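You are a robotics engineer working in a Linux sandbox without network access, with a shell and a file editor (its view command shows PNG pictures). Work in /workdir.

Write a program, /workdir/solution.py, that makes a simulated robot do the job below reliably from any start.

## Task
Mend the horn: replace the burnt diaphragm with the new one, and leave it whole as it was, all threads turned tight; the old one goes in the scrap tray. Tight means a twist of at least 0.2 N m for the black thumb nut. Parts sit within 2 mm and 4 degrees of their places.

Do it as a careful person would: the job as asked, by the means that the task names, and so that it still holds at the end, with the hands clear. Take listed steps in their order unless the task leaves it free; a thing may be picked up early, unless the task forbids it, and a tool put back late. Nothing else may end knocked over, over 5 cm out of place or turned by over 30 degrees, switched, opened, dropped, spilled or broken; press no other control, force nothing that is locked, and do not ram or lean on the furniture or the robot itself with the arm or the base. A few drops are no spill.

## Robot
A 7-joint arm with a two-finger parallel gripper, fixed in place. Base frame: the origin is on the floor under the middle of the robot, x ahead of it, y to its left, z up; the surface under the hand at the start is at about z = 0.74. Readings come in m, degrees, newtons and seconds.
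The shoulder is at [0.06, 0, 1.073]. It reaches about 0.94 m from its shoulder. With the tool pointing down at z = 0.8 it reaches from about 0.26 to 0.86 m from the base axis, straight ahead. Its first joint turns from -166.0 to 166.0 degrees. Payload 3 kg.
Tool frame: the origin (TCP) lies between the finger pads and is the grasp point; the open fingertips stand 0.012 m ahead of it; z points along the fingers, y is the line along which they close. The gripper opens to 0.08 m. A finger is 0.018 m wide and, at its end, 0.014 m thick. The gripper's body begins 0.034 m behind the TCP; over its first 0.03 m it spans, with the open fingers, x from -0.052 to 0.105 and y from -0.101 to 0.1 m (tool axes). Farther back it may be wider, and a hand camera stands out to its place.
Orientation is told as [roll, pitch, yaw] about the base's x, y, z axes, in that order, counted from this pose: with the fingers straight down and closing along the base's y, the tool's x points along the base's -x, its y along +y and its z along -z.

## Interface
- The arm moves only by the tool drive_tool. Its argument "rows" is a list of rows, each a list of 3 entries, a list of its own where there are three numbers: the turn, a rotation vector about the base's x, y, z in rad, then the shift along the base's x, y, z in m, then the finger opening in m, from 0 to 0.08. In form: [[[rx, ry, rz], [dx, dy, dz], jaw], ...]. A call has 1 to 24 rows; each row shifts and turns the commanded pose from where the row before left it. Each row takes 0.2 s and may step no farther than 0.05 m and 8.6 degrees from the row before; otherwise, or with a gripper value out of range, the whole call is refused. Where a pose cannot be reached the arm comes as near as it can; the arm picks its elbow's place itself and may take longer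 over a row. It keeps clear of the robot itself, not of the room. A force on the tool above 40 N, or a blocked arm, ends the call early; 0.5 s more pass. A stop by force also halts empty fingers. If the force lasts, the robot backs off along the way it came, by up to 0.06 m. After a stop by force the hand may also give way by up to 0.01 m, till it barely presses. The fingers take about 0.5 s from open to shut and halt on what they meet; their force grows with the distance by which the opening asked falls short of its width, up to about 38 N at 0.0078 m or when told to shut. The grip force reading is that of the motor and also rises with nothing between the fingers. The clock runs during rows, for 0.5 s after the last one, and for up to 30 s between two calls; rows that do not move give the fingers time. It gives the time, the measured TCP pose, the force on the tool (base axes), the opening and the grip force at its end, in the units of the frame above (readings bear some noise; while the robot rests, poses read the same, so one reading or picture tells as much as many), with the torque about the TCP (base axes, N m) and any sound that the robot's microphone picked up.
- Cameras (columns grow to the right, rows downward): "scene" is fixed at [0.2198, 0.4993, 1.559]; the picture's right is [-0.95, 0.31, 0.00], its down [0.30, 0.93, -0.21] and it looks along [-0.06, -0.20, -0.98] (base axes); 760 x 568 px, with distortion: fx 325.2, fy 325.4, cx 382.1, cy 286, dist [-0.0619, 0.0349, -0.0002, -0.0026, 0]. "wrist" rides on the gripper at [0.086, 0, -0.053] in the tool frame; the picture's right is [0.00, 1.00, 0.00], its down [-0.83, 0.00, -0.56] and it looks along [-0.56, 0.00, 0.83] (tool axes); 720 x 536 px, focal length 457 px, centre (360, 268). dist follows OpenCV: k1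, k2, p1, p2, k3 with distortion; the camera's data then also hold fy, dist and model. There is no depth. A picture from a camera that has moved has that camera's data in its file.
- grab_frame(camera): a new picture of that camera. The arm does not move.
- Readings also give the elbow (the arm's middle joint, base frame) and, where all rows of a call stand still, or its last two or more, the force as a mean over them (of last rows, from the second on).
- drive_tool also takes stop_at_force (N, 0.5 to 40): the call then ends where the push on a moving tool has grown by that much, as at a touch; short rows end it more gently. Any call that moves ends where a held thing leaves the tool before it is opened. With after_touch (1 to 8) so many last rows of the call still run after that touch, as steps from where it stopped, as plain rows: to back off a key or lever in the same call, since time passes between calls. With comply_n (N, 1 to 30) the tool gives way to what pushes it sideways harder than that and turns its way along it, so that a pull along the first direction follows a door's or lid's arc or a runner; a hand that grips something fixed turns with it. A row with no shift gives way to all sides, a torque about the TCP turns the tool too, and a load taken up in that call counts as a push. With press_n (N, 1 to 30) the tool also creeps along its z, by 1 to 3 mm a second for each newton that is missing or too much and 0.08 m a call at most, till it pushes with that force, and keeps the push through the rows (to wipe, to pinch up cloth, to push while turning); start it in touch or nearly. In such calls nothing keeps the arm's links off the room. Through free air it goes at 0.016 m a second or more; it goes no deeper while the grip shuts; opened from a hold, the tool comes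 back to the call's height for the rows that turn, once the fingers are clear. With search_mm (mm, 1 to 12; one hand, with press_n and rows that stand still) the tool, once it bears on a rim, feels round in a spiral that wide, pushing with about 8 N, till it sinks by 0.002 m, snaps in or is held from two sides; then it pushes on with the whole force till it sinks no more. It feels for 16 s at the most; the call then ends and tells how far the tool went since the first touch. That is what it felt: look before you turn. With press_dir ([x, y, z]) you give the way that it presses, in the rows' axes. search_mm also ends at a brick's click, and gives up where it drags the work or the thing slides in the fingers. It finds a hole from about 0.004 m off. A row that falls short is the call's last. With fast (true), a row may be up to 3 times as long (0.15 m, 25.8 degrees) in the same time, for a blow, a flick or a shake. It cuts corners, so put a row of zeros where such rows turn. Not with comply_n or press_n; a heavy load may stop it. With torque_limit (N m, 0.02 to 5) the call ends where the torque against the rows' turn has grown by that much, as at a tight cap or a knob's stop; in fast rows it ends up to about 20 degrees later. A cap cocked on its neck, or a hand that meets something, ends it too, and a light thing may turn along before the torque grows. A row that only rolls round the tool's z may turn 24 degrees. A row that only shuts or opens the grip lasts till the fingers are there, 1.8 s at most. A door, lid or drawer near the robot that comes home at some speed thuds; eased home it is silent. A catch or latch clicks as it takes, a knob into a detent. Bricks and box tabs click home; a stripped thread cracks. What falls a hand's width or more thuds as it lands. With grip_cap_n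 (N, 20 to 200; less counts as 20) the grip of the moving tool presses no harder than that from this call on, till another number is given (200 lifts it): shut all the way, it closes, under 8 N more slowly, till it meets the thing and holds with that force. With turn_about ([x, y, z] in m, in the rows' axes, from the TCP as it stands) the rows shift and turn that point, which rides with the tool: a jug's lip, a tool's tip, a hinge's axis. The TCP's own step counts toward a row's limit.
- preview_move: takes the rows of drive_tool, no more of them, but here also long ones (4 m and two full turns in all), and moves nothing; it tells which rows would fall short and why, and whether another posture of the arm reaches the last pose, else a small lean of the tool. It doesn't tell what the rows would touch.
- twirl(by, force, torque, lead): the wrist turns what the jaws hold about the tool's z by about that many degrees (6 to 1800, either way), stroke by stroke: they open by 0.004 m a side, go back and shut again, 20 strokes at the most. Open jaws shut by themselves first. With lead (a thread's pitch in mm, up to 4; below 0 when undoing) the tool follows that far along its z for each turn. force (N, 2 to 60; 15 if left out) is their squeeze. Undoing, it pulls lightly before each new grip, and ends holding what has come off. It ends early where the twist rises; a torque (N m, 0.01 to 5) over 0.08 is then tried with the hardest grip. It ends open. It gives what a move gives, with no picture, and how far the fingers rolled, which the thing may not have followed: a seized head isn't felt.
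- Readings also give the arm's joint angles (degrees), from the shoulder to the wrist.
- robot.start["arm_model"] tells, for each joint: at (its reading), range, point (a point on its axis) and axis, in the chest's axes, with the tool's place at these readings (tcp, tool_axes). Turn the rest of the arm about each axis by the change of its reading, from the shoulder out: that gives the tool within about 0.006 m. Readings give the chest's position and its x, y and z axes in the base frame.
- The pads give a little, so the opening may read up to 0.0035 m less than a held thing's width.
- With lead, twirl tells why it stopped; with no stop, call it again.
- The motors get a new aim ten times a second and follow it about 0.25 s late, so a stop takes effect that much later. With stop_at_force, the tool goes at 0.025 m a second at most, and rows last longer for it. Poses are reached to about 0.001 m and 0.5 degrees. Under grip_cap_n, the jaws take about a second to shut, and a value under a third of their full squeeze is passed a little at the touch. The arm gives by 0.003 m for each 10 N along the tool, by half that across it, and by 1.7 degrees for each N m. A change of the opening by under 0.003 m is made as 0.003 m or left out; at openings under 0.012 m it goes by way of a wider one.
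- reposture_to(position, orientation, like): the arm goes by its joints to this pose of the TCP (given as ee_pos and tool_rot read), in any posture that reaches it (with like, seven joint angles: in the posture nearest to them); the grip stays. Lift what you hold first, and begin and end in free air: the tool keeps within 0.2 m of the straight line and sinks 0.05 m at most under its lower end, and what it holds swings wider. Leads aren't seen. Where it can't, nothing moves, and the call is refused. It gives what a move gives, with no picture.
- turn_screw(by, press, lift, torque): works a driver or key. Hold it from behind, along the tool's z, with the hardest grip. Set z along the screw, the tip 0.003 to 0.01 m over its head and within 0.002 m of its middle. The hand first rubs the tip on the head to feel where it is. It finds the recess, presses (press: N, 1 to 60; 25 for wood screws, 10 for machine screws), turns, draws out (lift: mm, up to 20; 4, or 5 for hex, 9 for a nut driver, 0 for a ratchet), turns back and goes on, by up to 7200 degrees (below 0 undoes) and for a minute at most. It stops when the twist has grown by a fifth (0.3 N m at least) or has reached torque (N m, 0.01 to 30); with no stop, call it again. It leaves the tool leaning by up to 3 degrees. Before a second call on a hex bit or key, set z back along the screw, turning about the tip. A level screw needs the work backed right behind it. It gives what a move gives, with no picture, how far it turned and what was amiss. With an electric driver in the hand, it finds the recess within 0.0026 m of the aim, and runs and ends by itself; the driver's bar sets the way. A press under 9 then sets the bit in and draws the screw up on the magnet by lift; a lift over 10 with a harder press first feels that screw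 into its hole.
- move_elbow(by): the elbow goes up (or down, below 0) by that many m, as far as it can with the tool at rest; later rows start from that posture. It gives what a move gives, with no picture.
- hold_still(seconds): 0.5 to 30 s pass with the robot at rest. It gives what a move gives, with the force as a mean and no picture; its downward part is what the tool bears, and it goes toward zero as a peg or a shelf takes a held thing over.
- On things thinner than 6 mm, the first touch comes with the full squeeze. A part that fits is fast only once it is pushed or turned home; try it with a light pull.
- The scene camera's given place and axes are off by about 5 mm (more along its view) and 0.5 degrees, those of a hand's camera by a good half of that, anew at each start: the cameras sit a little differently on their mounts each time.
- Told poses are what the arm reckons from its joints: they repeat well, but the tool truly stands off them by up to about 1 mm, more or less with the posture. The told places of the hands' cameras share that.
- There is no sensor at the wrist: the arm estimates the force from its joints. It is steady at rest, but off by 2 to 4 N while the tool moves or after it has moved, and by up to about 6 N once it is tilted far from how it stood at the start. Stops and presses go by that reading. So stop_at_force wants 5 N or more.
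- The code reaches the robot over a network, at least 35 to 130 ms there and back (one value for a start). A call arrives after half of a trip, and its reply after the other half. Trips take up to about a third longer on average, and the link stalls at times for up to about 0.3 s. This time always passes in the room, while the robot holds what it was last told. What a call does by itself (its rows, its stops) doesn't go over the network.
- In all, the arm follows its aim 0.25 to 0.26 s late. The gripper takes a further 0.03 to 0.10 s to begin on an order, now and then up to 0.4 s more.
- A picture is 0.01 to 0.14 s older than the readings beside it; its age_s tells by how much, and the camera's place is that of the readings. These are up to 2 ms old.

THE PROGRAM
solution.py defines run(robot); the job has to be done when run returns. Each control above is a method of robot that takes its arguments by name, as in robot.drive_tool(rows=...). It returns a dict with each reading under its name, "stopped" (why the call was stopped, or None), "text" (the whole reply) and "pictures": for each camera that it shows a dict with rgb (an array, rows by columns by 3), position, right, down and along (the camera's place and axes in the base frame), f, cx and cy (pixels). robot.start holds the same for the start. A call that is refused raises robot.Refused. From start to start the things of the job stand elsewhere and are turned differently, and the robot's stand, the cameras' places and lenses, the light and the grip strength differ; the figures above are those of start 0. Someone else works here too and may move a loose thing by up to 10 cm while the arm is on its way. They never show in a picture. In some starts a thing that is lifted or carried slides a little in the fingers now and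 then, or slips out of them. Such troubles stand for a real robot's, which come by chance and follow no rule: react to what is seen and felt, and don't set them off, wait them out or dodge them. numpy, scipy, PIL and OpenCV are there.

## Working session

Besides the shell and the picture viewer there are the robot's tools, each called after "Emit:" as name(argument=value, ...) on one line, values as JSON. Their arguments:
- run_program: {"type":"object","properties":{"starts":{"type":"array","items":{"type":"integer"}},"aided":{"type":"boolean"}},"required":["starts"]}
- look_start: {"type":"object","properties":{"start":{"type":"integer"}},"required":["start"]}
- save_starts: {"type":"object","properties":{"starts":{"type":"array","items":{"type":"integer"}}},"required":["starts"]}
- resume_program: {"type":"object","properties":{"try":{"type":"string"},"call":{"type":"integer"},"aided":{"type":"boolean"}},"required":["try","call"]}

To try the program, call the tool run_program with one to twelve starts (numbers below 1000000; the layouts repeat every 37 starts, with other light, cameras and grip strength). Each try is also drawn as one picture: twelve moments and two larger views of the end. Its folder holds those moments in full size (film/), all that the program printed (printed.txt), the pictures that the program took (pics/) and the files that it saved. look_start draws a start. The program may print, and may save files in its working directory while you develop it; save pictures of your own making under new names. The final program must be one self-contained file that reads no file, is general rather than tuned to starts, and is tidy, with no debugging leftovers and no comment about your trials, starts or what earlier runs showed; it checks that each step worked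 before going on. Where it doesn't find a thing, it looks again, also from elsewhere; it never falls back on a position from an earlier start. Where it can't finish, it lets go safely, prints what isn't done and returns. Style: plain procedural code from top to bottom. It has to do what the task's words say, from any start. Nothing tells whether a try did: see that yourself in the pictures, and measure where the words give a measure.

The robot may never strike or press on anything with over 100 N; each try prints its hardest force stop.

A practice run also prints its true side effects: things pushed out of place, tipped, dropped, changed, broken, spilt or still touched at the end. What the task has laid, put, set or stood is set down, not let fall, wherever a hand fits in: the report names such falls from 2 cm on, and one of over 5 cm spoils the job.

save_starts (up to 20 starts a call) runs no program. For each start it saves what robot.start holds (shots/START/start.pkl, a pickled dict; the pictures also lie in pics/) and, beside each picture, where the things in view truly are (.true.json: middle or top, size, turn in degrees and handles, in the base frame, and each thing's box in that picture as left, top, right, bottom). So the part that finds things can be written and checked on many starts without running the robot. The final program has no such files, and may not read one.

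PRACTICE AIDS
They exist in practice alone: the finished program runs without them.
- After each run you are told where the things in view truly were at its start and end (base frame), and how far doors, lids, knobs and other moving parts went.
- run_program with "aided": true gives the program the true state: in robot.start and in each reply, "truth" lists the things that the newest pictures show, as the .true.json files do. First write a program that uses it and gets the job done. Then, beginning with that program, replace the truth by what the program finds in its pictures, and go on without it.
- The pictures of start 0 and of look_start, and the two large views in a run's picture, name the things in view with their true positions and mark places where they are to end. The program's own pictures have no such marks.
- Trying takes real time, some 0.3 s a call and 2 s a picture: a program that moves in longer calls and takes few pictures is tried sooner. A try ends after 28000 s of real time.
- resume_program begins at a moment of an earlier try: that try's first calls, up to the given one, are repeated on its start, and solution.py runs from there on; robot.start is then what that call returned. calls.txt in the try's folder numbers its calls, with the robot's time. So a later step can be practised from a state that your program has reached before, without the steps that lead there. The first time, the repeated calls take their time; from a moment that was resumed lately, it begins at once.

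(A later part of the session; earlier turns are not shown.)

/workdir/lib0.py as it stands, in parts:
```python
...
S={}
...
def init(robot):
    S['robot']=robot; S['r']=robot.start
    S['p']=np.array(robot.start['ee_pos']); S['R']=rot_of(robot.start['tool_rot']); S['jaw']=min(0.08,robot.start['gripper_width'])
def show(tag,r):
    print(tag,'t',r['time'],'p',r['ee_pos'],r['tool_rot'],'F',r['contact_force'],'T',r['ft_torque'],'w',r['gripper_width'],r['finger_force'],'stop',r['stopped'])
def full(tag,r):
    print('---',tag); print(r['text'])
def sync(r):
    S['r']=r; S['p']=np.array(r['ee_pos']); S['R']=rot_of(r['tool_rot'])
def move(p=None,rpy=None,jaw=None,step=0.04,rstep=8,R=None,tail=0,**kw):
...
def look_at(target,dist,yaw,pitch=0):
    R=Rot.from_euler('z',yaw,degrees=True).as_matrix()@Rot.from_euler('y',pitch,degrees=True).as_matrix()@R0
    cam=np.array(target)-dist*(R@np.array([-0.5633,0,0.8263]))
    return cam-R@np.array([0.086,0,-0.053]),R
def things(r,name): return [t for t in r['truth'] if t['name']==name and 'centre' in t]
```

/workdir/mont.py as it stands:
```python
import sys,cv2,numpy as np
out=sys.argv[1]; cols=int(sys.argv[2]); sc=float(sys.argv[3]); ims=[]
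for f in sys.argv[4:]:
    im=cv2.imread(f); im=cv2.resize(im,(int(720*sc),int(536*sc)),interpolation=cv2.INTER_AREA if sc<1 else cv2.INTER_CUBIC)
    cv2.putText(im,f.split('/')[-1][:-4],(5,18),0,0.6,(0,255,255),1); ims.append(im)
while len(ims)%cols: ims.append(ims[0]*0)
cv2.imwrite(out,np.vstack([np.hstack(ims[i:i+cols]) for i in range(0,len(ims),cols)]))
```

View /workdir/view/m.png

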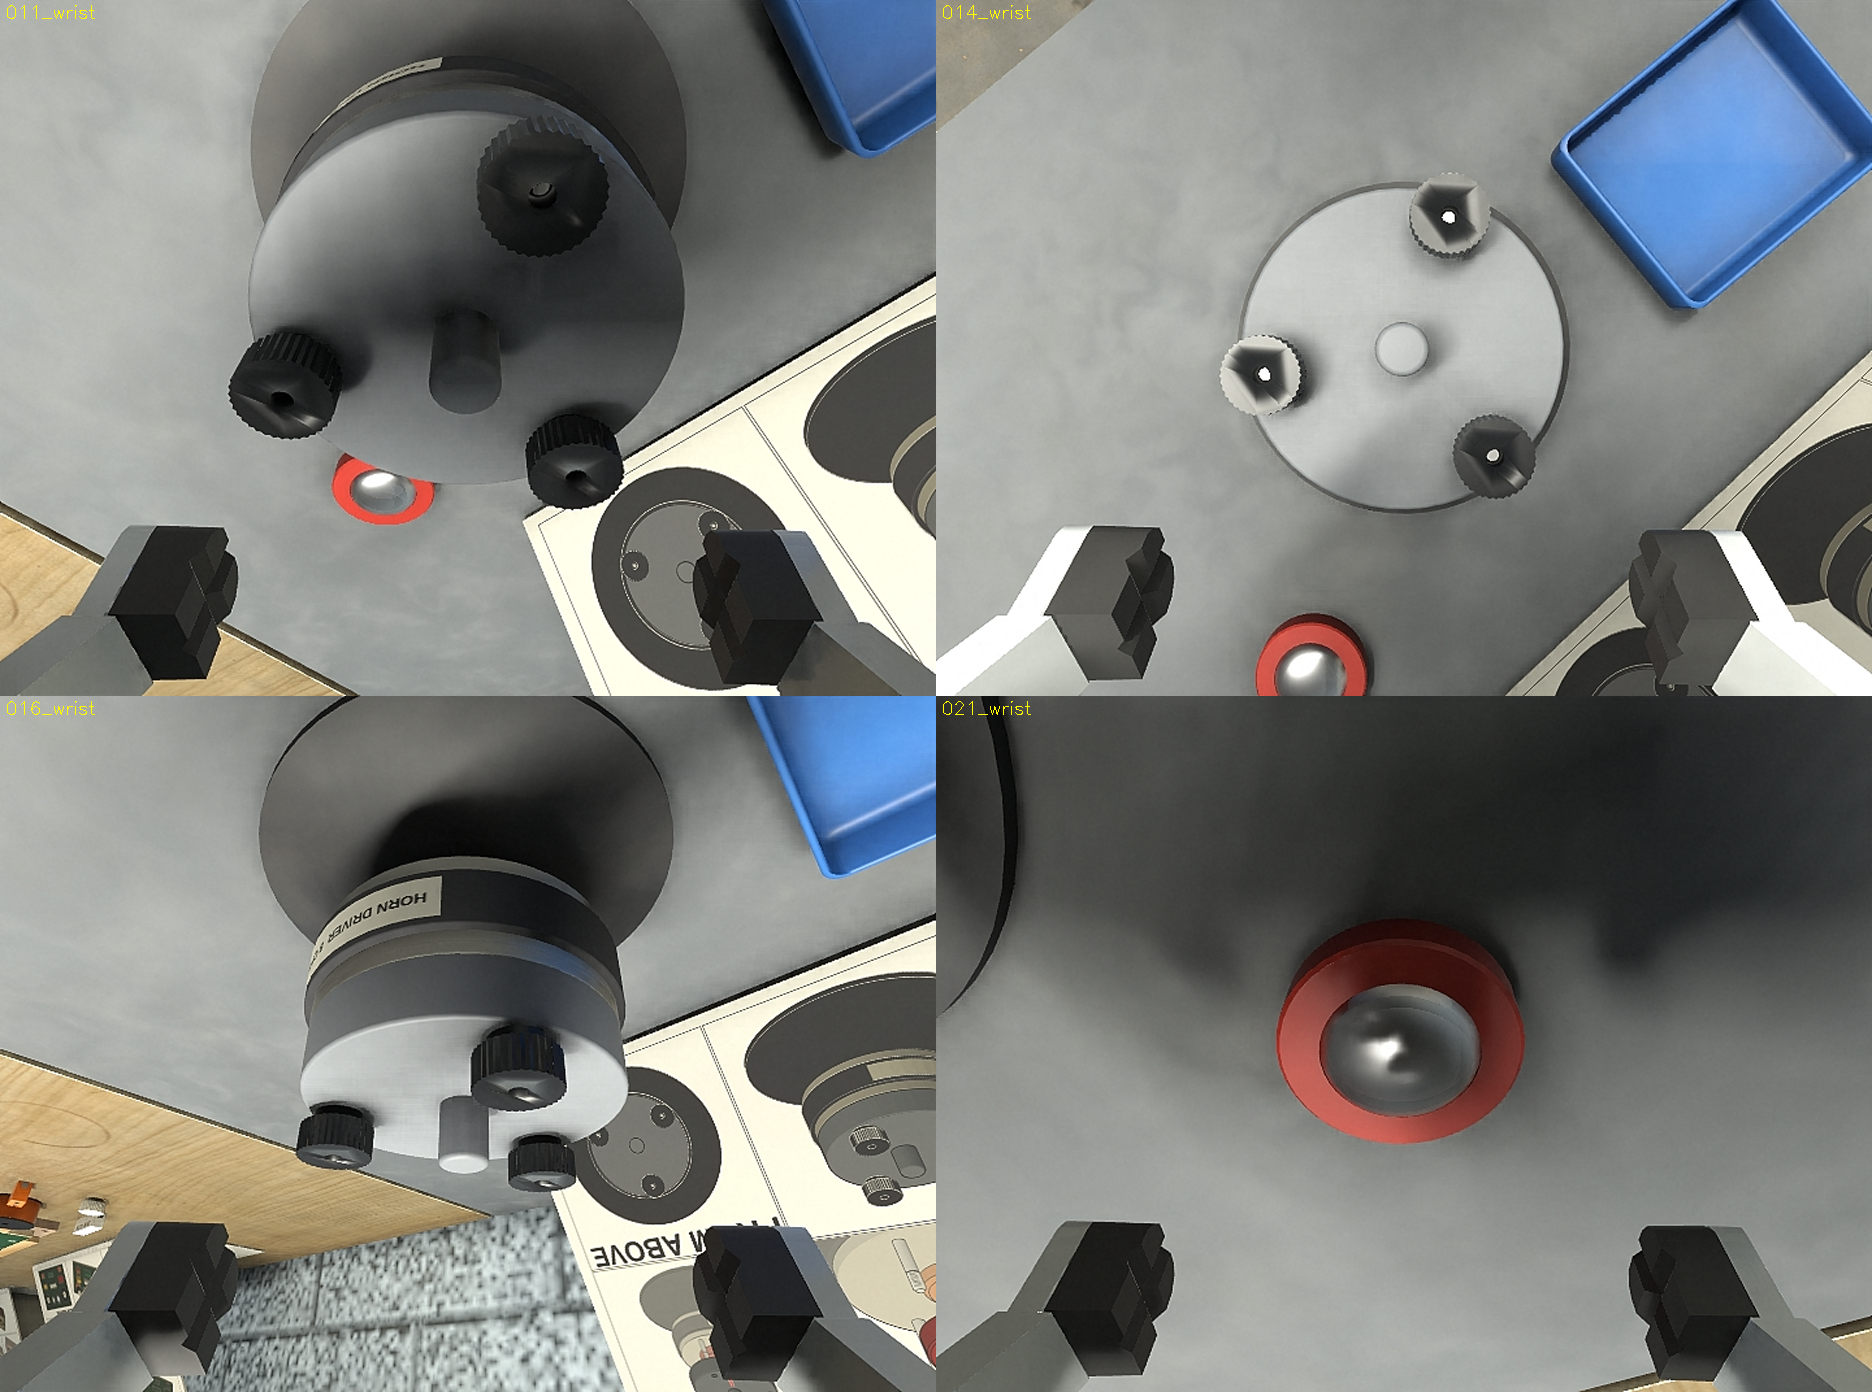

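```bash
cd /workdir; cat > body.py <<'E'
def tr(r):
    for t in r['truth']:
        if 'centre' in t and t['name'] in ('horn driver','driver cover','black thumb nut','diaphragm','burnt diaphragm'): print('    ',t['name'],t['centre'],t['yaw'],t['tilt'])
def run(robot):
    init(robot)
    N=[np.array(t['centre']) for t in things(robot.start,'black thumb nut')]
    n=N[1]
    r=move([n[0],n[1],0.93],[0,0,30],jaw=0.04); show('above',r)
    r=move([n[0],n[1],0.869],stop_at_force=8); show('down',r)
    r=robot.grab_frame(camera='wrist'); tr(r)
    r=move(jaw=0.0,grip_cap_n=20); full('grip',r)
    r=robot.grab_frame(camera='wrist'); tr(r)
    for i in range(4):
        r=robot.twirl(by=-360,lead=-1.0,force=20,torque=1.0); full('twirl',r)
        r=robot.grab_frame(camera='wrist'); tr(r)
E
cat lib0.py body.py > solution.py
```

```text
(no output)
```

Emit:
run_program(starts=[11], aided=true)

```text
start 11: the program ran to its end; ended at 129 s after 13 calls; force stops 0; side effects: none; picture: runs/005_start11/film.png
truly, at the start (base frame, m): horn driver middle [0.417, 0.475, 0.801], turned 1.0 degrees; diaphragm middle [0.564, 0.577, 0.749], turned -95.0 degrees; driver cover middle [0.417, 0.475, 0.854], turned 1.0 degrees; black thumb nut middle [0.416, 0.521, 0.862], turned 1.0 degrees; black thumb nut middle [0.378, 0.452, 0.862], turned 1.0 degrees; black thumb nut middle [0.457, 0.453, 0.862], turned 1.0 degrees; scrap tray top [0.23, 0.5, 0.744], turned 0.0 degrees; scrap tray middle [0.23, 0.5, 0.752], turned 0.0 degrees; horn driver leaflet middle [0.306, 0.736, 0.873], turned 4.0 degrees
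truly, at the end (base frame, m): horn driver middle [0.417, 0.475, 0.801], turned 1.0 degrees; diaphragm middle [0.564, 0.577, 0.749], turned -95.0 degrees; driver cover middle [0.417, 0.475, 0.854], turned 1.0 degrees; black thumb nut middle [0.416, 0.521, 0.862], turned 1.0 degrees; black thumb nut middle [0.377, 0.452, 0.866], turned -15.0 degrees; black thumb nut middle [0.457, 0.453, 0.862], turned 1.0 degrees; scrap tray top [0.23, 0.5, 0.744], turned 0.0 degrees; scrap tray middle [0.23, 0.5, 0.752], turned 0.0 degrees; horn driver leaflet middle [0.306, 0.736, 0.873], turned 4.0 degrees
.0
strokes: 3
     horn driver [0.417, 0.475, 0.801] 1.0 0
     diaphragm [0.564, 0.577, 0.749] -95.0 0
     driver cover [0.417, 0.475, 0.854] 1.0 0
     black thumb nut [0.416, 0.521, 0.862] 1.0 0
     black thumb nut [0.378, 0.452, 0.863] -16.0 0
     black thumb nut [0.457, 0.453, 0.862] 1.0 0
--- twirl
time: 63.1
ee_pos: [0.3771, 0.4506, 0.8712]
tool_rot: [0.6, 0.2, -149.9]
contact_force: [-2.7, 0.5, -2.2]
mean force: [-2.74, 0.61, -2.15]
ft_torque: [-0.06, -0.29, -0.09]
gripper_width: 0.039
finger_force: 0.0
joint angles: [12.1, 24.9, 42.4, 125.9, -28.0, 38.6, -135.7]
elbow: [0.2318, 0.0939, 1.3341]
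chest position: [0.0001, -0.0, 1.073]
chest axes: [[1.0, 0.0, 0.0], [0.0, 1.0, 0.0], [0.0, 0.0, 1.0]]
fingers rolled: -360.0
strokes: 3
     horn driver [0.417, 0.475, 0.801] 1.0 0
     diaphragm [0.564, 0.577, 0.749] -95.0 0
     driver cover [0.417, 0.475, 0.854] 1.0 0
     black thumb nut [0.416, 0.521, 0.862] 1.0 0
     black thumb nut [0.377, 0.452, 0.864] -15.0 0
     black thumb nut [0.457, 0.453, 0.862] 1.0 0
--- twirl
time: 95.9
ee_pos: [0.3771, 0.4507, 0.8716]
tool_rot: [0.4, 0.4, -149.8]
contact_force: [0.0, 1.5, -2.5]
mean force: [-0.07, 1.58, -2.54]
ft_torque: [-0.02, 0.01, -0.03]
gripper_width: 0.0388
finger_force: 0.1
joint angles: [9.2, 25.9, 45.3, 125.9, -30.3, 39.1, -134.3]
elbow: [0.2389, 0.088, 1.332]
chest position: [0.0001, -0.0, 1.073]
chest axes: [[1.0, 0.0, 0.0], [0.0, 1.0, 0.0], [0.0, 0.0, 1.0]]
fingers rolled: -360.0
strokes: 3
     horn driver [0.417, 0.475, 0.801] 1.0 0
     diaphragm [0.564, 0.577, 0.749] -95.0 0
     driver cover [0.417, 0.475, 0.854] 1.0 0
     black thumb nut [0.416, 0.521, 0.862] 1.0 0
     black thumb nut [0.377, 0.452, 0.865] -15.0 0
     black thumb nut [0.457, 0.453, 0.862] 1.0 0
--- twirl
time: 128.7
ee_pos: [0.3779, 0.4514, 0.8721]
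tool_rot: [0.0, 0.5, -149.6]
contact_force: [-0.2, -0.1, -3.0]
mean force: [-0.15, -0.13, -3.01]
ft_torque: [-0.15, -0.09, -0.15]
gripper_width: 0.0388
finger_force: 0.0
joint angles: [7.3, 26.8, 47.2, 125.8, -31.8, 39.3, -133.8]
elbow: [0.244, 0.0839, 1.33]
chest position: [0.0001, -0.0, 1.073]
chest axes: [[1.0, 0.0, 0.0], [0.0, 1.0, 0.0], [0.0, 0.0, 1.0]]
fingers rolled: -360.0
strokes: 3
     horn driver [0.417, 0.475, 0.801] 1.0 0
     diaphragm [0.564, 0.577, 0.749] -95.0 0
     driver cover [0.417, 0.475, 0.854] 1.0 0
     black thumb nut [0.416, 0.521, 0.862] 1.0 0
     black thumb nut [0.377, 0.452, 0.866] -15.0 0
     black thumb nut [0.457, 0.453, 0.862] 1.0 0
```

```bash
cd /workdir; d=$(ls -d runs/* | tail -1); echo $d; grep -v -E "^(chest|elbow)" $d/printed.txt; ls $d/pics/*.png
```

```text
runs/005_start11
above t 1.6 p [0.3784, 0.4525, 0.9298] [0.2, 0.0, 29.9] F [-0.7, 1.6, -0.6] T [-0.13, -0.07, 0.01] w 0.0401 0.1 stop None
down t 4.6 p [0.3773, 0.4512, 0.8693] [0.1, 0.1, 29.9] F [-1.0, 1.0, -1.2] T [-0.18, -0.21, -0.06] w 0.0401 0.0 stop None
     horn driver [0.417, 0.475, 0.801] 1.0 0
     diaphragm [0.564, 0.577, 0.749] -95.0 0
     driver cover [0.417, 0.475, 0.854] 1.0 0
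     black thumb nut [0.416, 0.521, 0.862] 1.0 0
     black thumb nut [0.378, 0.452, 0.862] 1.0 0
     black thumb nut [0.457, 0.453, 0.862] 1.0 0
--- grip
time: 6.4
ee_pos: [0.3774, 0.4508, 0.8693]
tool_rot: [0.1, 0.1, 29.9]
contact_force: [-0.9, 0.8, -1.4]
mean force: [-0.85, 0.57, -1.32]
ft_torque: [-0.27, -0.25, -0.03]
gripper_width: 0.0255
finger_force: 19.3
joint angles: [51.5, 18.5, 3.3, 127.1, -1.6, 34.5, 26.1]
joints allow a turn about the tool's z of: [130.0, -270.0]
     horn driver [0.417, 0.475, 0.801] 1.0 0
     diaphragm [0.564, 0.577, 0.749] -95.0 0
     driver cover [0.417, 0.475, 0.854] 1.0 0
     black thumb nut [0.416, 0.521, 0.862] 1.0 0
     black thumb nut [0.378, 0.452, 0.862] 1.0 0
     black thumb nut [0.457, 0.453, 0.862] 1.0 0
--- twirl
time: 30.3
ee_pos: [0.3777, 0.4509, 0.8707]
tool_rot: [0.4, -0.1, -149.9]
contact_force: [-1.2, 0.5, -2.1]
mean force: [-1.27, 0.5, -2.16]
ft_torque: [-0.15, -0.29, 0.0]
gripper_width: 0.0399
finger_force: 0.1
joint angles: [16.6, 23.5, 37.8, 126.0, -24.1, 37.8, -138.5]
fingers rolled: -360.0
strokes: 3
     horn driver [0.417, 0.475, 0.801] 1.0 0
     diaphragm [0.564, 0.577, 0.749] -95.0 0
     driver cover [0.417, 0.475, 0.854] 1.0 0
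     black thumb nut [0.416, 0.521, 0.862] 1.0 0
     black thumb nut [0.378, 0.452, 0.863] -16.0 0
     black thumb nut [0.457, 0.453, 0.862] 1.0 0
--- twirl
time: 63.1
ee_pos: [0.3771, 0.4506, 0.8712]
tool_rot: [0.6, 0.2, -149.9]
contact_force: [-2.7, 0.5, -2.2]
mean force: [-2.74, 0.61, -2.15]
ft_torque: [-0.06, -0.29, -0.09]
gripper_width: 0.039
finger_force: 0.0
joint angles: [12.1, 24.9, 42.4, 125.9, -28.0, 38.6, -135.7]
fingers rolled: -360.0
strokes: 3
     horn driver [0.417, 0.475, 0.801] 1.0 0
     diaphragm [0.564, 0.577, 0.749] -95.0 0
     driver cover [0.417, 0.475, 0.854] 1.0 0
     black thumb nut [0.416, 0.521, 0.862] 1.0 0
     black thumb nut [0.377, 0.452, 0.864] -15.0 0
     black thumb nut [0.457, 0.453, 0.862] 1.0 0
--- twirl
time: 95.9
ee_pos: [0.3771, 0.4507, 0.8716]
tool_rot: [0.4, 0.4, -149.8]
contact_force: [0.0, 1.5, -2.5]
mean force: [-0.07, 1.58, -2.54]
ft_torque: [-0.02, 0.01, -0.03]
gripper_width: 0.0388
finger_force: 0.1
joint angles: [9.2, 25.9, 45.3, 125.9, -30.3, 39.1, -134.3]
fingers rolled: -360.0
strokes: 3
     horn driver [0.417, 0.475, 0.801] 1.0 0
     diaphragm [0.564, 0.577, 0.749] -95.0 0
     driver cover [0.417, 0.475, 0.854] 1.0 0
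     black thumb nut [0.416, 0.521, 0.862] 1.0 0
     black thumb nut [0.377, 0.452, 0.865] -15.0 0
     black thumb nut [0.457, 0.453, 0.862] 1.0 0
--- twirl
time: 128.7
ee_pos: [0.3779, 0.4514, 0.8721]
tool_rot: [0.0, 0.5, -149.6]
contact_force: [-0.2, -0.1, -3.0]
mean force: [-0.15, -0.13, -3.01]
ft_torque: [-0.15, -0.09, -0.15]
gripper_width: 0.0388
finger_force: 0.0
joint angles: [7.3, 26.8, 47.2, 125.8, -31.8, 39.3, -133.8]
fingers rolled: -360.0
strokes: 3
     horn driver [0.417, 0.475, 0.801] 1.0 0
     diaphragm [0.564, 0.577, 0.749] -95.0 0
     driver cover [0.417, 0.475, 0.854] 1.0 0
     black thumb nut [0.416, 0.521, 0.862] 1.0 0
     black thumb nut [0.377, 0.452, 0.866] -15.0 0
     black thumb nut [0.457, 0.453, 0.862] 1.0 0
runs/005_start11/pics/000_scene.png
runs/005_start11/pics/000_wrist.png
runs/005_start11/pics/003_wrist.png
runs/005_start11/pics/006_wrist.png
runs/005_start11/pics/009_wrist.png
runs/005_start11/pics/012_wrist.png
runs/005_start11/pics/015_wrist.png
runs/005_start11/pics/018_wrist.png
```

```bash
cd /workdir; cat >> lib0.py <<'E'
def tr(r):
    for t in r['truth']:
        if 'centre' in t and t['name'] in ('horn driver','driver cover','black thumb nut','diaphragm','burnt diaphragm'): print('    ',t['name'],t['centre'],t['yaw'],t['tilt'])
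def full(tag,r):
    print('---',tag,' | '.join(l for l in r['text'].split('\n') if not l.startswith(('chest','elbow'))))
E
cat > body.py <<'E'
def run(robot):
    r=robot.twirl(by=-1800,lead=-1.0,force=20,torque=1.0); full('twirl',r); print(list(r.keys()))
    g=robot.grab_frame(camera='wrist'); tr(g)
    if r['gripper_width']>0.03:
        r=robot.twirl(by=-720,lead=-1.0,force=20,torque=1.0); full('twirl',r)
        g=robot.grab_frame(camera='wrist'); tr(g)
E
cat lib0.py body.py > solution.py
```

```text
(no output)
```

Emit:
resume_program(try="runs/005_start11", call=13, aided=true)

```text
start 11: the program ran to its end; ended at 187 s after 2 calls; force stops 0; side effects: hd nut1 is still touched; picture: runs/006_start11/film.png
truly, at the start (base frame, m): horn driver middle [0.417, 0.475, 0.801], turned 1.0 degrees; diaphragm middle [0.564, 0.577, 0.749], turned -95.0 degrees; driver cover middle [0.417, 0.475, 0.854], turned 1.0 degrees; black thumb nut middle [0.416, 0.521, 0.862], turned 1.0 degrees; black thumb nut middle [0.378, 0.452, 0.862], turned 1.0 degrees; black thumb nut middle [0.457, 0.453, 0.862], turned 1.0 degrees; scrap tray top [0.23, 0.5, 0.744], turned 0.0 degrees; scrap tray middle [0.23, 0.5, 0.752], turned 0.0 degrees; horn driver leaflet middle [0.306, 0.736, 0.873], turned 4.0 degrees
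truly, at the end (base frame, m): horn driver middle [0.417, 0.475, 0.801], turned 1.0 degrees; diaphragm middle [0.564, 0.577, 0.749], turned -95.0 degrees; driver cover middle [0.417, 0.475, 0.854], turned 1.0 degrees; black thumb nut middle [0.416, 0.521, 0.862], turned 1.0 degrees; black thumb nut middle [0.377, 0.452, 0.873], turned 56.0 degrees; black thumb nut middle [0.457, 0.453, 0.862], turned 1.0 degrees; scrap tray top [0.23, 0.5, 0.744], turned 0.0 degrees; scrap tray middle [0.23, 0.5, 0.752], turned 0.0 degrees; horn driver leaflet middle [0.306, 0.736, 0.873], turned 4.0 degrees
--- twirl time: 186.6 | ee_pos: [0.378, 0.4506, 0.8802] | tool_rot: [-0.2, 0.7, -78.7] | contact_force: [-0.4, -0.8, -2.4] | ft_torque: [-0.05, -0.14, -0.23] | gripper_width: 0.0249 | finger_force: 19.9 | joint angles: [-6.4, 35.7, 61.9, 124.4, -44.5, 46.2, -197.0] | fingers rolled: -790.0 | strokes: 5 | stopped: it has come off its thread and is still held
['stopped', 'text', 'time', 'ee_pos', 'tool_rot', 'contact_force', 'ft_torque', 'gripper_width', 'finger_force', 'joint angles', 'elbow', 'chest position', 'chest axes', 'fingers rolled', 'strokes', 'truth', 'pictures']
     horn driver [0.417, 0.475, 0.801] 1.0 0
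     diaphragm [0.564, 0.577, 0.749] -95.0 0
     driver cover [0.417, 0.475, 0.854] 1.0 0
     black thumb nut [0.416, 0.521, 0.862] 1.0 0
     black thumb nut [0.377, 0.452, 0.873] 56.0 0
     black thumb nut [0.457, 0.453, 0.862] 1.0 0
```

```bash
cd /workdir; ls runs/006_start11/pics; python3 mont.py view/m.png 2 1.0 runs/005_start11/pics/003_wrist.png runs/005_start11/pics/006_wrist.png runs/005_start11/pics/018_wrist.png $(ls runs/006_start11/pics/*wrist.png | tail -1)
```

```text
019_wrist.json
019_wrist.png
022_wrist.json
022_wrist.png
```

View /workdir/view/m.png

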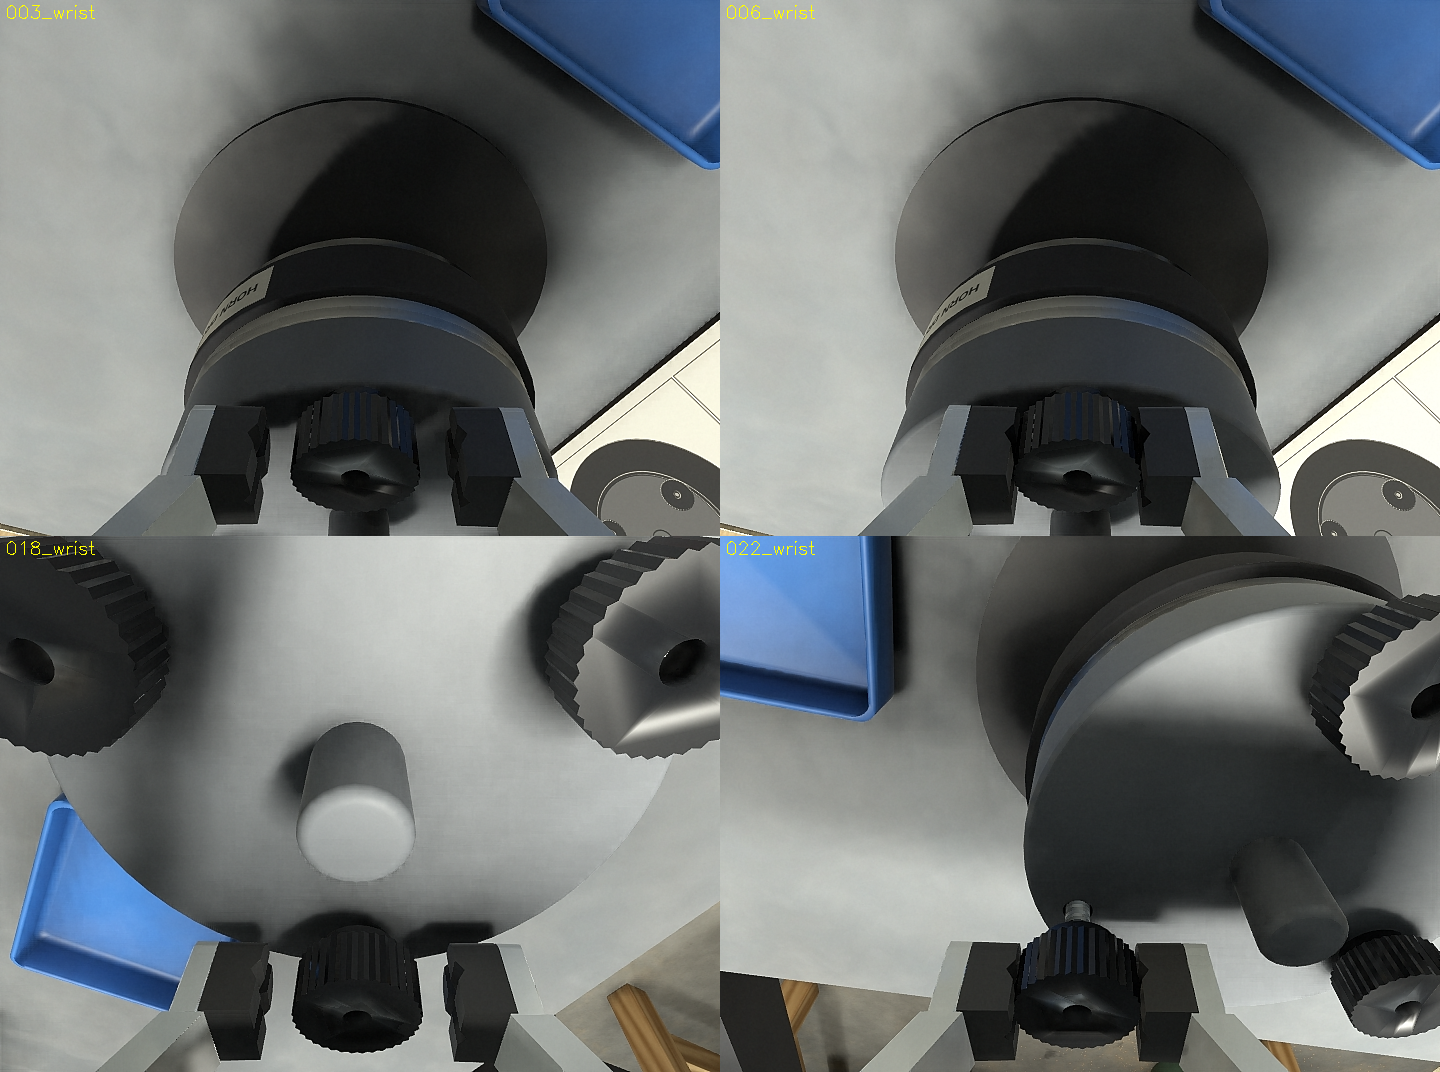

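```bash
cd /workdir; cat > ortho.py <<'E'
import pickle,numpy as np,cv2,json
def project(pic,P):
    d=P-pic['position']; z=d@pic['along']; zz=np.maximum(z,1e-3)
    x=d@pic['right']/zz; y=d@pic['down']/zz
    if pic.get('dist') is not None:
        k1,k2,p1,p2,k3=pic['dist']; r2=x*x+y*y; g=1+r2*(k1+r2*(k2+r2*k3))
        x,y=x*g+2*p1*x*y+p2*(r2+2*x*x), y*g+p1*(r2+2*y*y)+2*p2*x*y
    u=pic['f']*x+pic['cx']; v=pic.get('fy',pic['f'])*y+pic['cy']
    return np.where(z>0.01,u,-1e4),v
if __name__=='__main__':
  for b in (0,20):
    ims=[]
    for s in range(b,b+20):
        if s<37:
            pic=pickle.load(open(f'shots/{s}/start.pkl','rb'))['pictures']['scene']
            y0=1.0 if s!=32 else 0.5
            X,Y=np.meshgrid(np.arange(0.05,1.0,0.0025),np.arange(y0,y0-0.85,-0.0025)[:340])
            u,v=project(pic,np.dstack([X,Y,X*0+0.74]))
            im=cv2.remap(pic['rgb'][:,:,::-1],u.astype('f4'),v.astype('f4'),1)
            for g in np.arange(0.1,1,0.1):
                for h in np.arange(y0,y0-0.85,-0.1): cv2.circle(im,(int(round((g-0.05)/0.0025)),int(round((y0-h)/0.0025))),1,(0,255,0),-1)
            cv2.putText(im,str(s),(10,30),0,1,(0,255,255),2)
        else: im=ims[0]*0
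        ims.append(im)
    cv2.imwrite(f'view/or{b}.png',np.vstack([np.hstack(ims[i:i+5]) for i in range(0,20,5)]))
E
python3 ortho.py
```

```text
(no output)
```

View /workdir/view/or0.png

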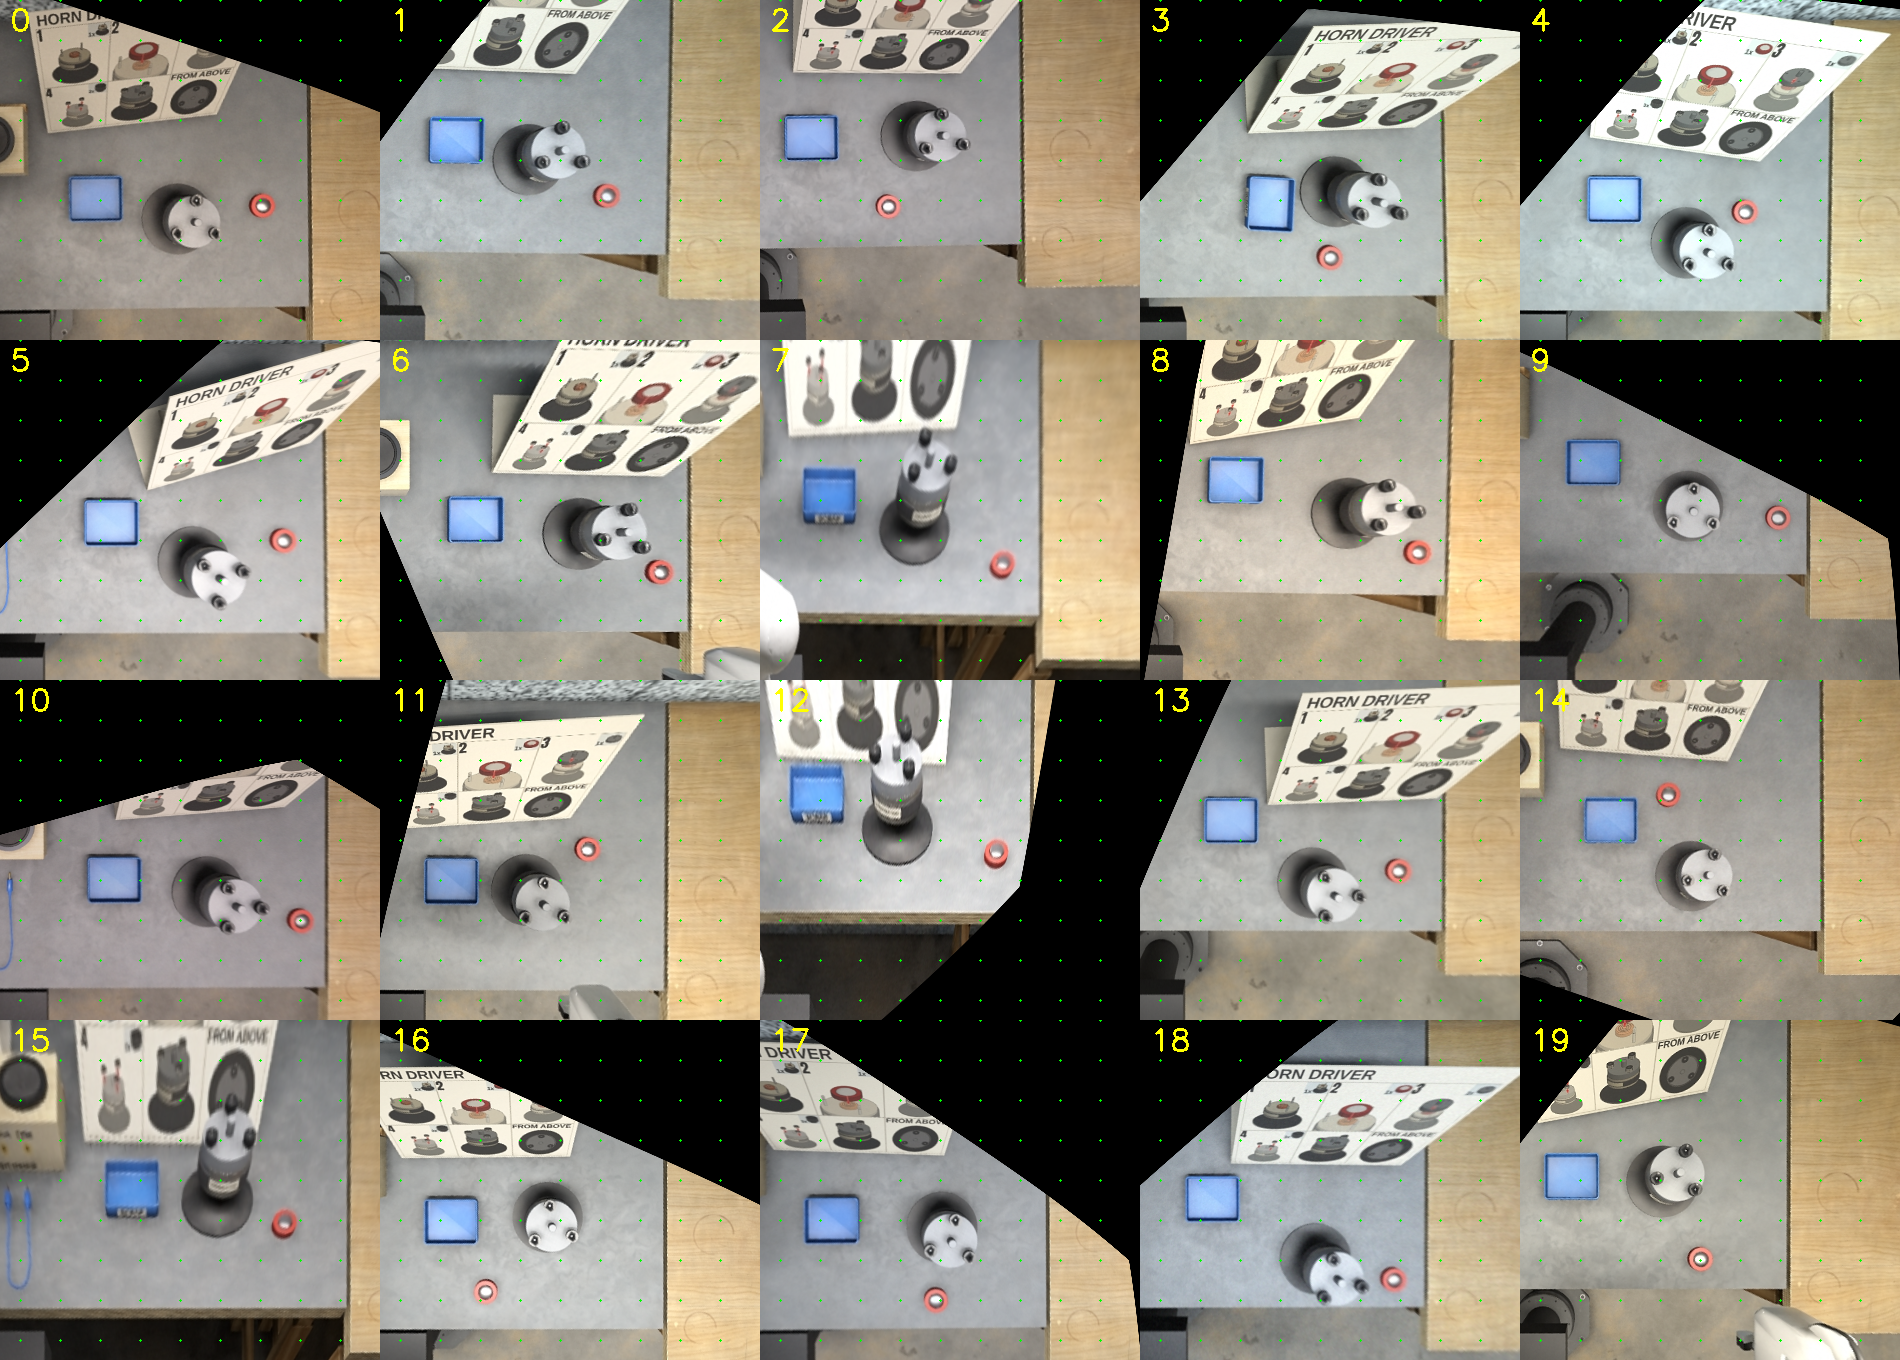

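View /workdir/view/or20.png

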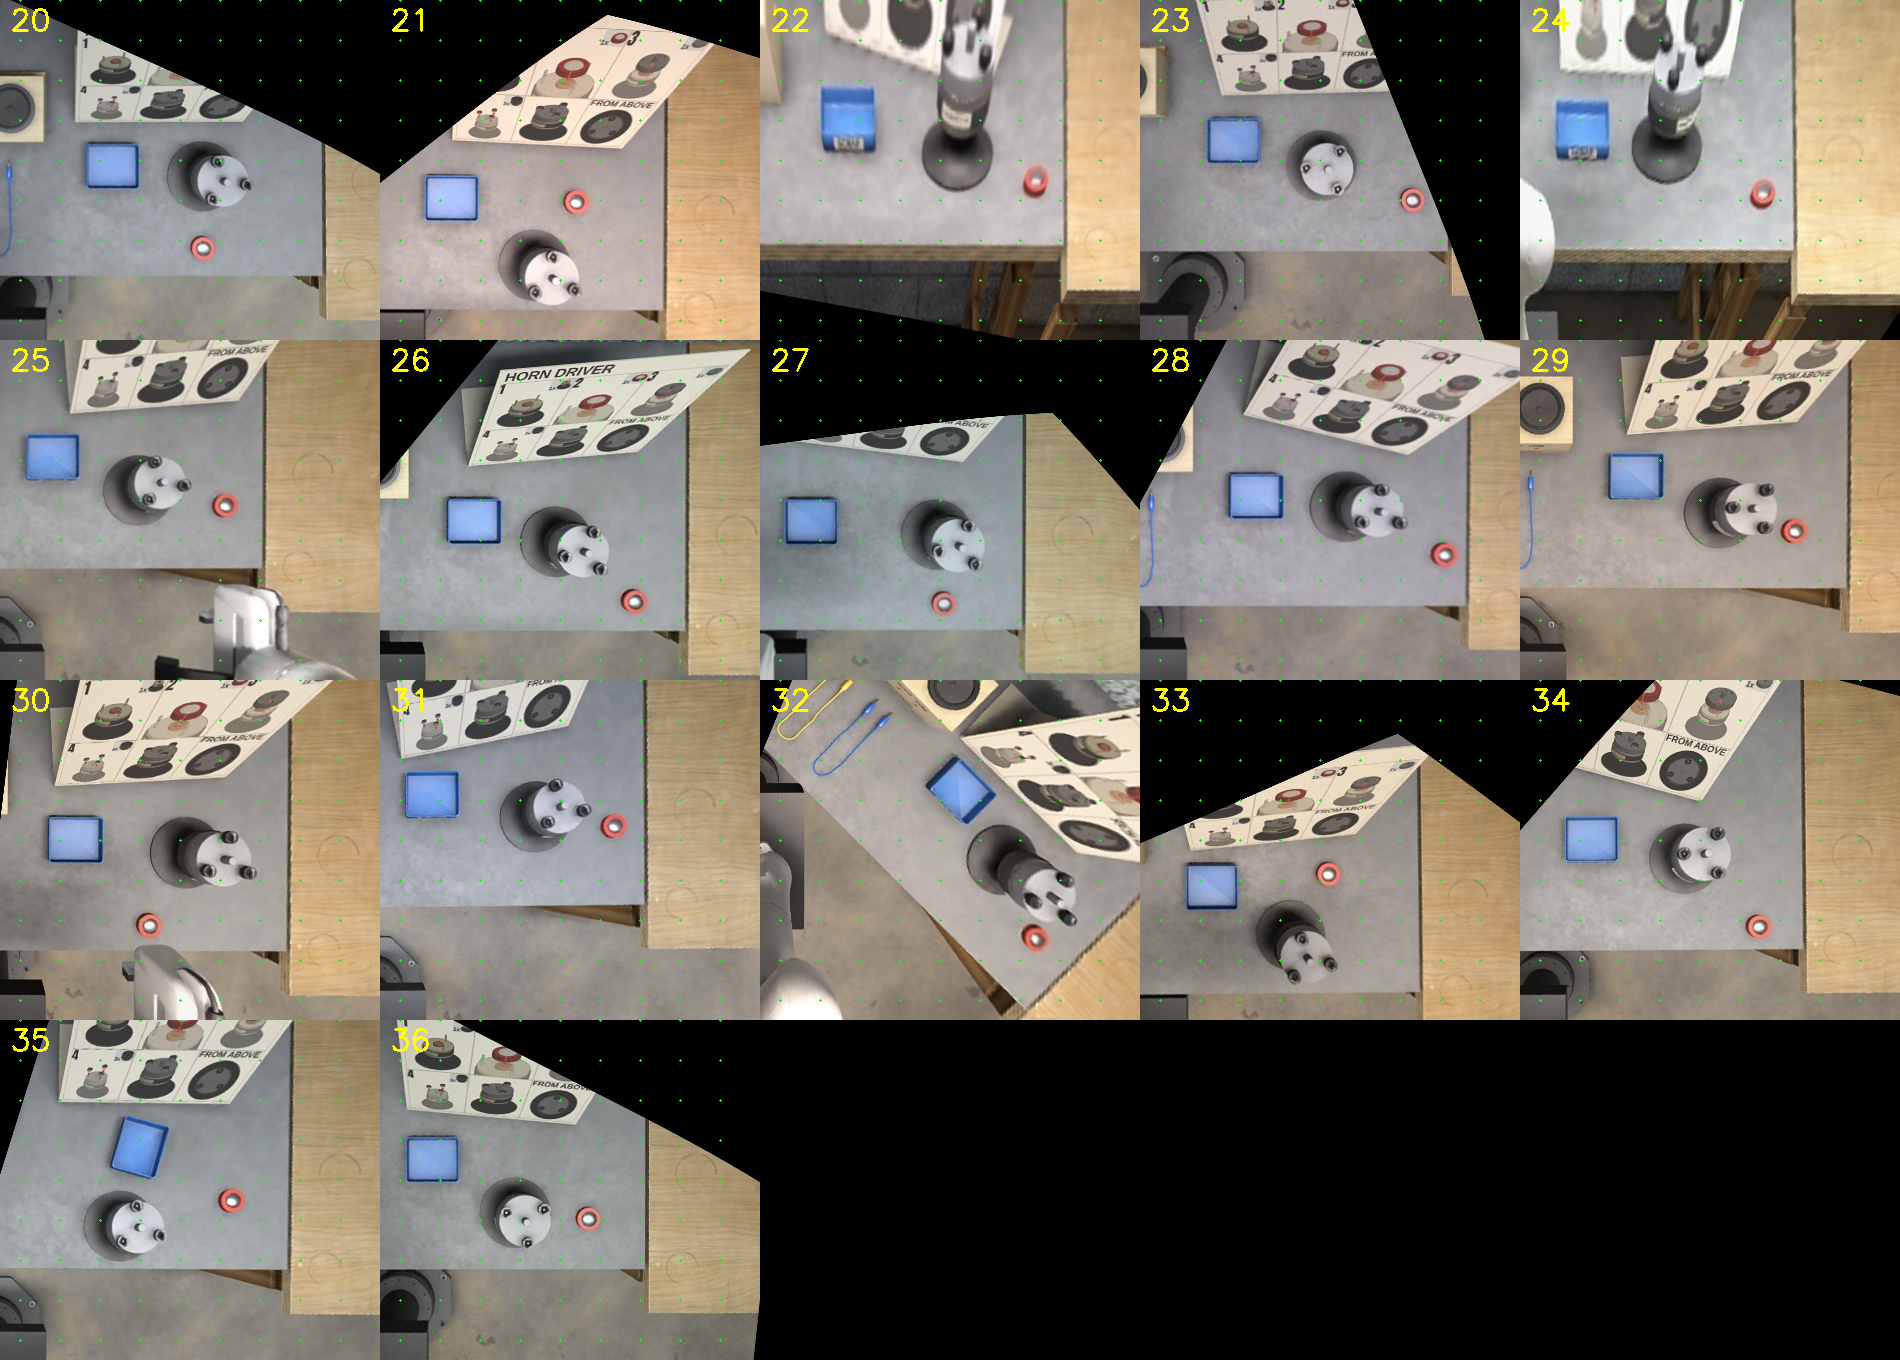

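```bash
cd /workdir; cat runs/006_start11/calls.txt | tail -4; cat > body.py <<'E'
import time
def put(p):
    move([S['p'][0],S['p'][1],0.92])
    r=robot_.reposture_to(position=[float(p[0]),float(p[1]),0.92],orientation=[0,0,0],like=[50,10,0,130,0,40,50]); sync(r); full('repost',r)
    move([p[0],p[1],0.775])
    r=move([p[0],p[1],0.745],stop_at_force=6,step=0.005); full('down',r)
    tr(robot_.grab_frame(camera='wrist'))
    r=move(jaw=0.045); 
    r=move([p[0],p[1],0.82]); 
    tr(robot_.grab_frame(camera='wrist'))
    r=move([p[0],p[1],0.93]); 
def run(robot):
    global robot_
    robot_=robot
    S['robot']=robot; sync(robot.start); S['jaw']=0.0
    put([0.2,0.35])
    for n,yaw,pl in (([0.416,0.521],0,[0.26,0.35]),([0.457,0.453],60,[0.32,0.32])):
        r=move([n[0],n[1],0.93],[0,0,yaw],jaw=0.04); show('above',r)
        r=move([n[0],n[1],0.869],stop_at_force=8); show('down',r)
        for i in range(2):
            t=time.time()
            r=robot.twirl(by=-1800,lead=-1.0,force=40,torque=1.0); full('twirl',r); print(time.time()-t)
        sync(r); S['jaw']=0.0
        tr(robot.grab_frame(camera='wrist'))
        put(pl)
    for yaw in (0,90):
        p,R=look_at([0.417,0.475,0.86],0.16,yaw,0)
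        r=move(p,R=R); show('horn',r); robot.grab_frame(camera='wrist')
    r=move([0.417,0.475,0.93],[0,0,30],jaw=0.04); show('above',r)
    r=move([0.417,0.475,0.869],stop_at_force=8); show('down',r)
    r=move(jaw=0.0,grip_cap_n=200); full('grip',r)
    tr(robot.grab_frame(camera='wrist'))
    r=move([0.417,0.475,0.93],step=0.005); full('lift',r)
    tr(robot.grab_frame(camera='wrist'))
    r=move([0.58,0.35,0.93],[0,0,90]); show('carry',r)
    r=move([0.58,0.35,0.795]); show('carry',r)
    r=move([0.58,0.35,0.765],stop_at_force=6,step=0.005); full('down',r)
    tr(robot.grab_frame(camera='wrist'))
    move(jaw=0.04)
    r=move([0.58,0.35,0.86]); tr(robot.grab_frame(camera='wrist'))
    r=move([0.58,0.35,0.93]); 
    for yaw,pitch in ((90,0),(30,0),(30,30)):
        p,R=look_at([0.417,0.475,0.84],0.17,yaw,pitch)
        r=move(p,R=R); show('horn',r); g=robot.grab_frame(camera='wrist'); print(g['truth'])
E
cat lib0.py body.py > solution.py
```

```text
12 128.7 s twirl
13 128.8 s grab_frame
14 186.6 s twirl
15 186.7 s grab_frame
```

Emit:
resume_program(try="runs/006_start11", call=15, aided=true)

```text
start 11: the program ran to its end; ended at 547 s after 61 calls; force stops 1, the hardest at 40 N; side effects: none; picture: runs/007_start11/film.png
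truly, at the start (base frame, m): horn driver middle [0.417, 0.475, 0.801], turned 1.0 degrees; diaphragm middle [0.564, 0.577, 0.749], turned -95.0 degrees; driver cover middle [0.417, 0.475, 0.854], turned 1.0 degrees; black thumb nut middle [0.416, 0.521, 0.862], turned 1.0 degrees; black thumb nut middle [0.378, 0.452, 0.862], turned 1.0 degrees; black thumb nut middle [0.457, 0.453, 0.862], turned 1.0 degrees; scrap tray top [0.23, 0.5, 0.744], turned 0.0 degrees; scrap tray middle [0.23, 0.5, 0.752], turned 0.0 degrees; horn driver leaflet middle [0.306, 0.736, 0.873], turned 4.0 degrees
truly, at the end (base frame, m): horn driver middle [0.582, 0.356, 0.801], turned 61.0 degrees; diaphragm middle [0.564, 0.577, 0.749], turned -95.0 degrees; driver cover middle [0.582, 0.355, 0.854], turned 61.0 degrees; black thumb nut middle [0.542, 0.378, 0.867], turned 162.0 degrees; black thumb nut middle [0.2, 0.35, 0.748], turned 135.0 degrees; scrap tray top [0.23, 0.5, 0.744], turned 0.0 degrees; scrap tray middle [0.23, 0.5, 0.752], turned 0.0 degrees; horn driver leaflet middle [0.306, 0.736, 0.873], turned 4.0 degrees
[0.42, 0.193, 0.265], 'yaw': 4.0, 'tilt': 0, 'foot_top_z': [0.74, 1.005]}]
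horn t 545.2 p [0.4088, 0.4694, 0.9274] [0.2, 0.1, 30.0] F [-0.9, 1.9, -0.7] T [-0.14, 0.03, 0.02] w 0.0397 0.0 stop None
[{'name': 'horn driver', 'centre': [0.582, 0.356, 0.801], 'size': [0.176, 0.176, 0.123], 'yaw': 61.0, 'tilt': 0, 'foot_top_z': [0.74, 0.863]}, {'name': 'diaphragm', 'centre': [0.564, 0.577, 0.749], 'size': [0.058, 0.058, 0.018], 'yaw': -95.0, 'tilt': 0, 'foot_top_z': [0.74, 0.758]}, {'name': 'driver cover', 'centre': [0.582, 0.355, 0.854], 'size': [0.112, 0.112, 0.044], 'yaw': 61.0, 'tilt': 0, 'foot_top_z': [0.832, 0.876]}, {'name': 'black thumb nut', 'centre': [0.542, 0.378, 0.867], 'size': [0.026, 0.026, 0.016], 'yaw': 162.0, 'tilt': 0, 'foot_top_z': [0.859, 0.875]}, {'name': 'black thumb nut', 'centre': [0.622, 0.38, 0.867], 'size': [0.026, 0.026, 0.016], 'yaw': 107.0, 'tilt': 0, 'foot_top_z': [0.859, 0.875]}, {'name': 'scrap tray', 'top': [0.23, 0.5, 0.744], 'size': [0.12, 0.1], 'yaw': 0.0}, {'name': 'scrap tray', 'centre': [0.23, 0.5, 0.752], 'size': [0.13, 0.11, 0.025], 'yaw': 0.0, 'tilt': 0, 'foot_top_z': [0.74, 0.765]}, {'name': 'horn driver leaflet', 'centre': [0.306, 0.736, 0.873], 'size': [0.42, 0.193, 0.265], 'yaw': 4.0, 'tilt': 0, 'foot_top_z': [0.74, 1.005]}]
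horn t 546.9 p [0.4479, 0.4927, 0.9207] [0.0, 30.0, 29.9] F [0.2, 0.8, -1.7] T [-0.18, 0.15, -0.18] w 0.0397 0.2 stop None
[{'name': 'horn driver', 'centre': [0.582, 0.356, 0.801], 'size': [0.176, 0.176, 0.123], 'yaw': 61.0, 'tilt': 0, 'foot_top_z': [0.74, 0.863]}, {'name': 'diaphragm', 'centre': [0.564, 0.577, 0.749], 'size': [0.058, 0.058, 0.018], 'yaw': -95.0, 'tilt': 0, 'foot_top_z': [0.74, 0.758]}, {'name': 'driver cover', 'centre': [0.582, 0.355, 0.854], 'size': [0.112, 0.112, 0.044], 'yaw': 61.0, 'tilt': 0, 'foot_top_z': [0.832, 0.876]}, {'name': 'black thumb nut', 'centre': [0.542, 0.378, 0.867], 'size': [0.026, 0.026, 0.016], 'yaw': 162.0, 'tilt': 0, 'foot_top_z': [0.859, 0.875]}, {'name': 'black thumb nut', 'centre': [0.622, 0.38, 0.867], 'size': [0.026, 0.026, 0.016], 'yaw': 107.0, 'tilt': 0, 'foot_top_z': [0.859, 0.875]}, {'name': 'scrap tray', 'top': [0.23, 0.5, 0.744], 'size': [0.12, 0.1], 'yaw': 0.0}, {'name': 'scrap tray', 'centre': [0.23, 0.5, 0.752], 'size': [0.13, 0.11, 0.025], 'yaw': 0.0, 'tilt': 0, 'foot_top_z': [0.74, 0.765]}, {'name': 'horn driver leaflet', 'centre': [0.306, 0.736, 0.873], 'size': [0.42, 0.193, 0.265], 'yaw': 4.0, 'tilt': 0, 'foot_top_z': [0.74, 1.005]}]
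```

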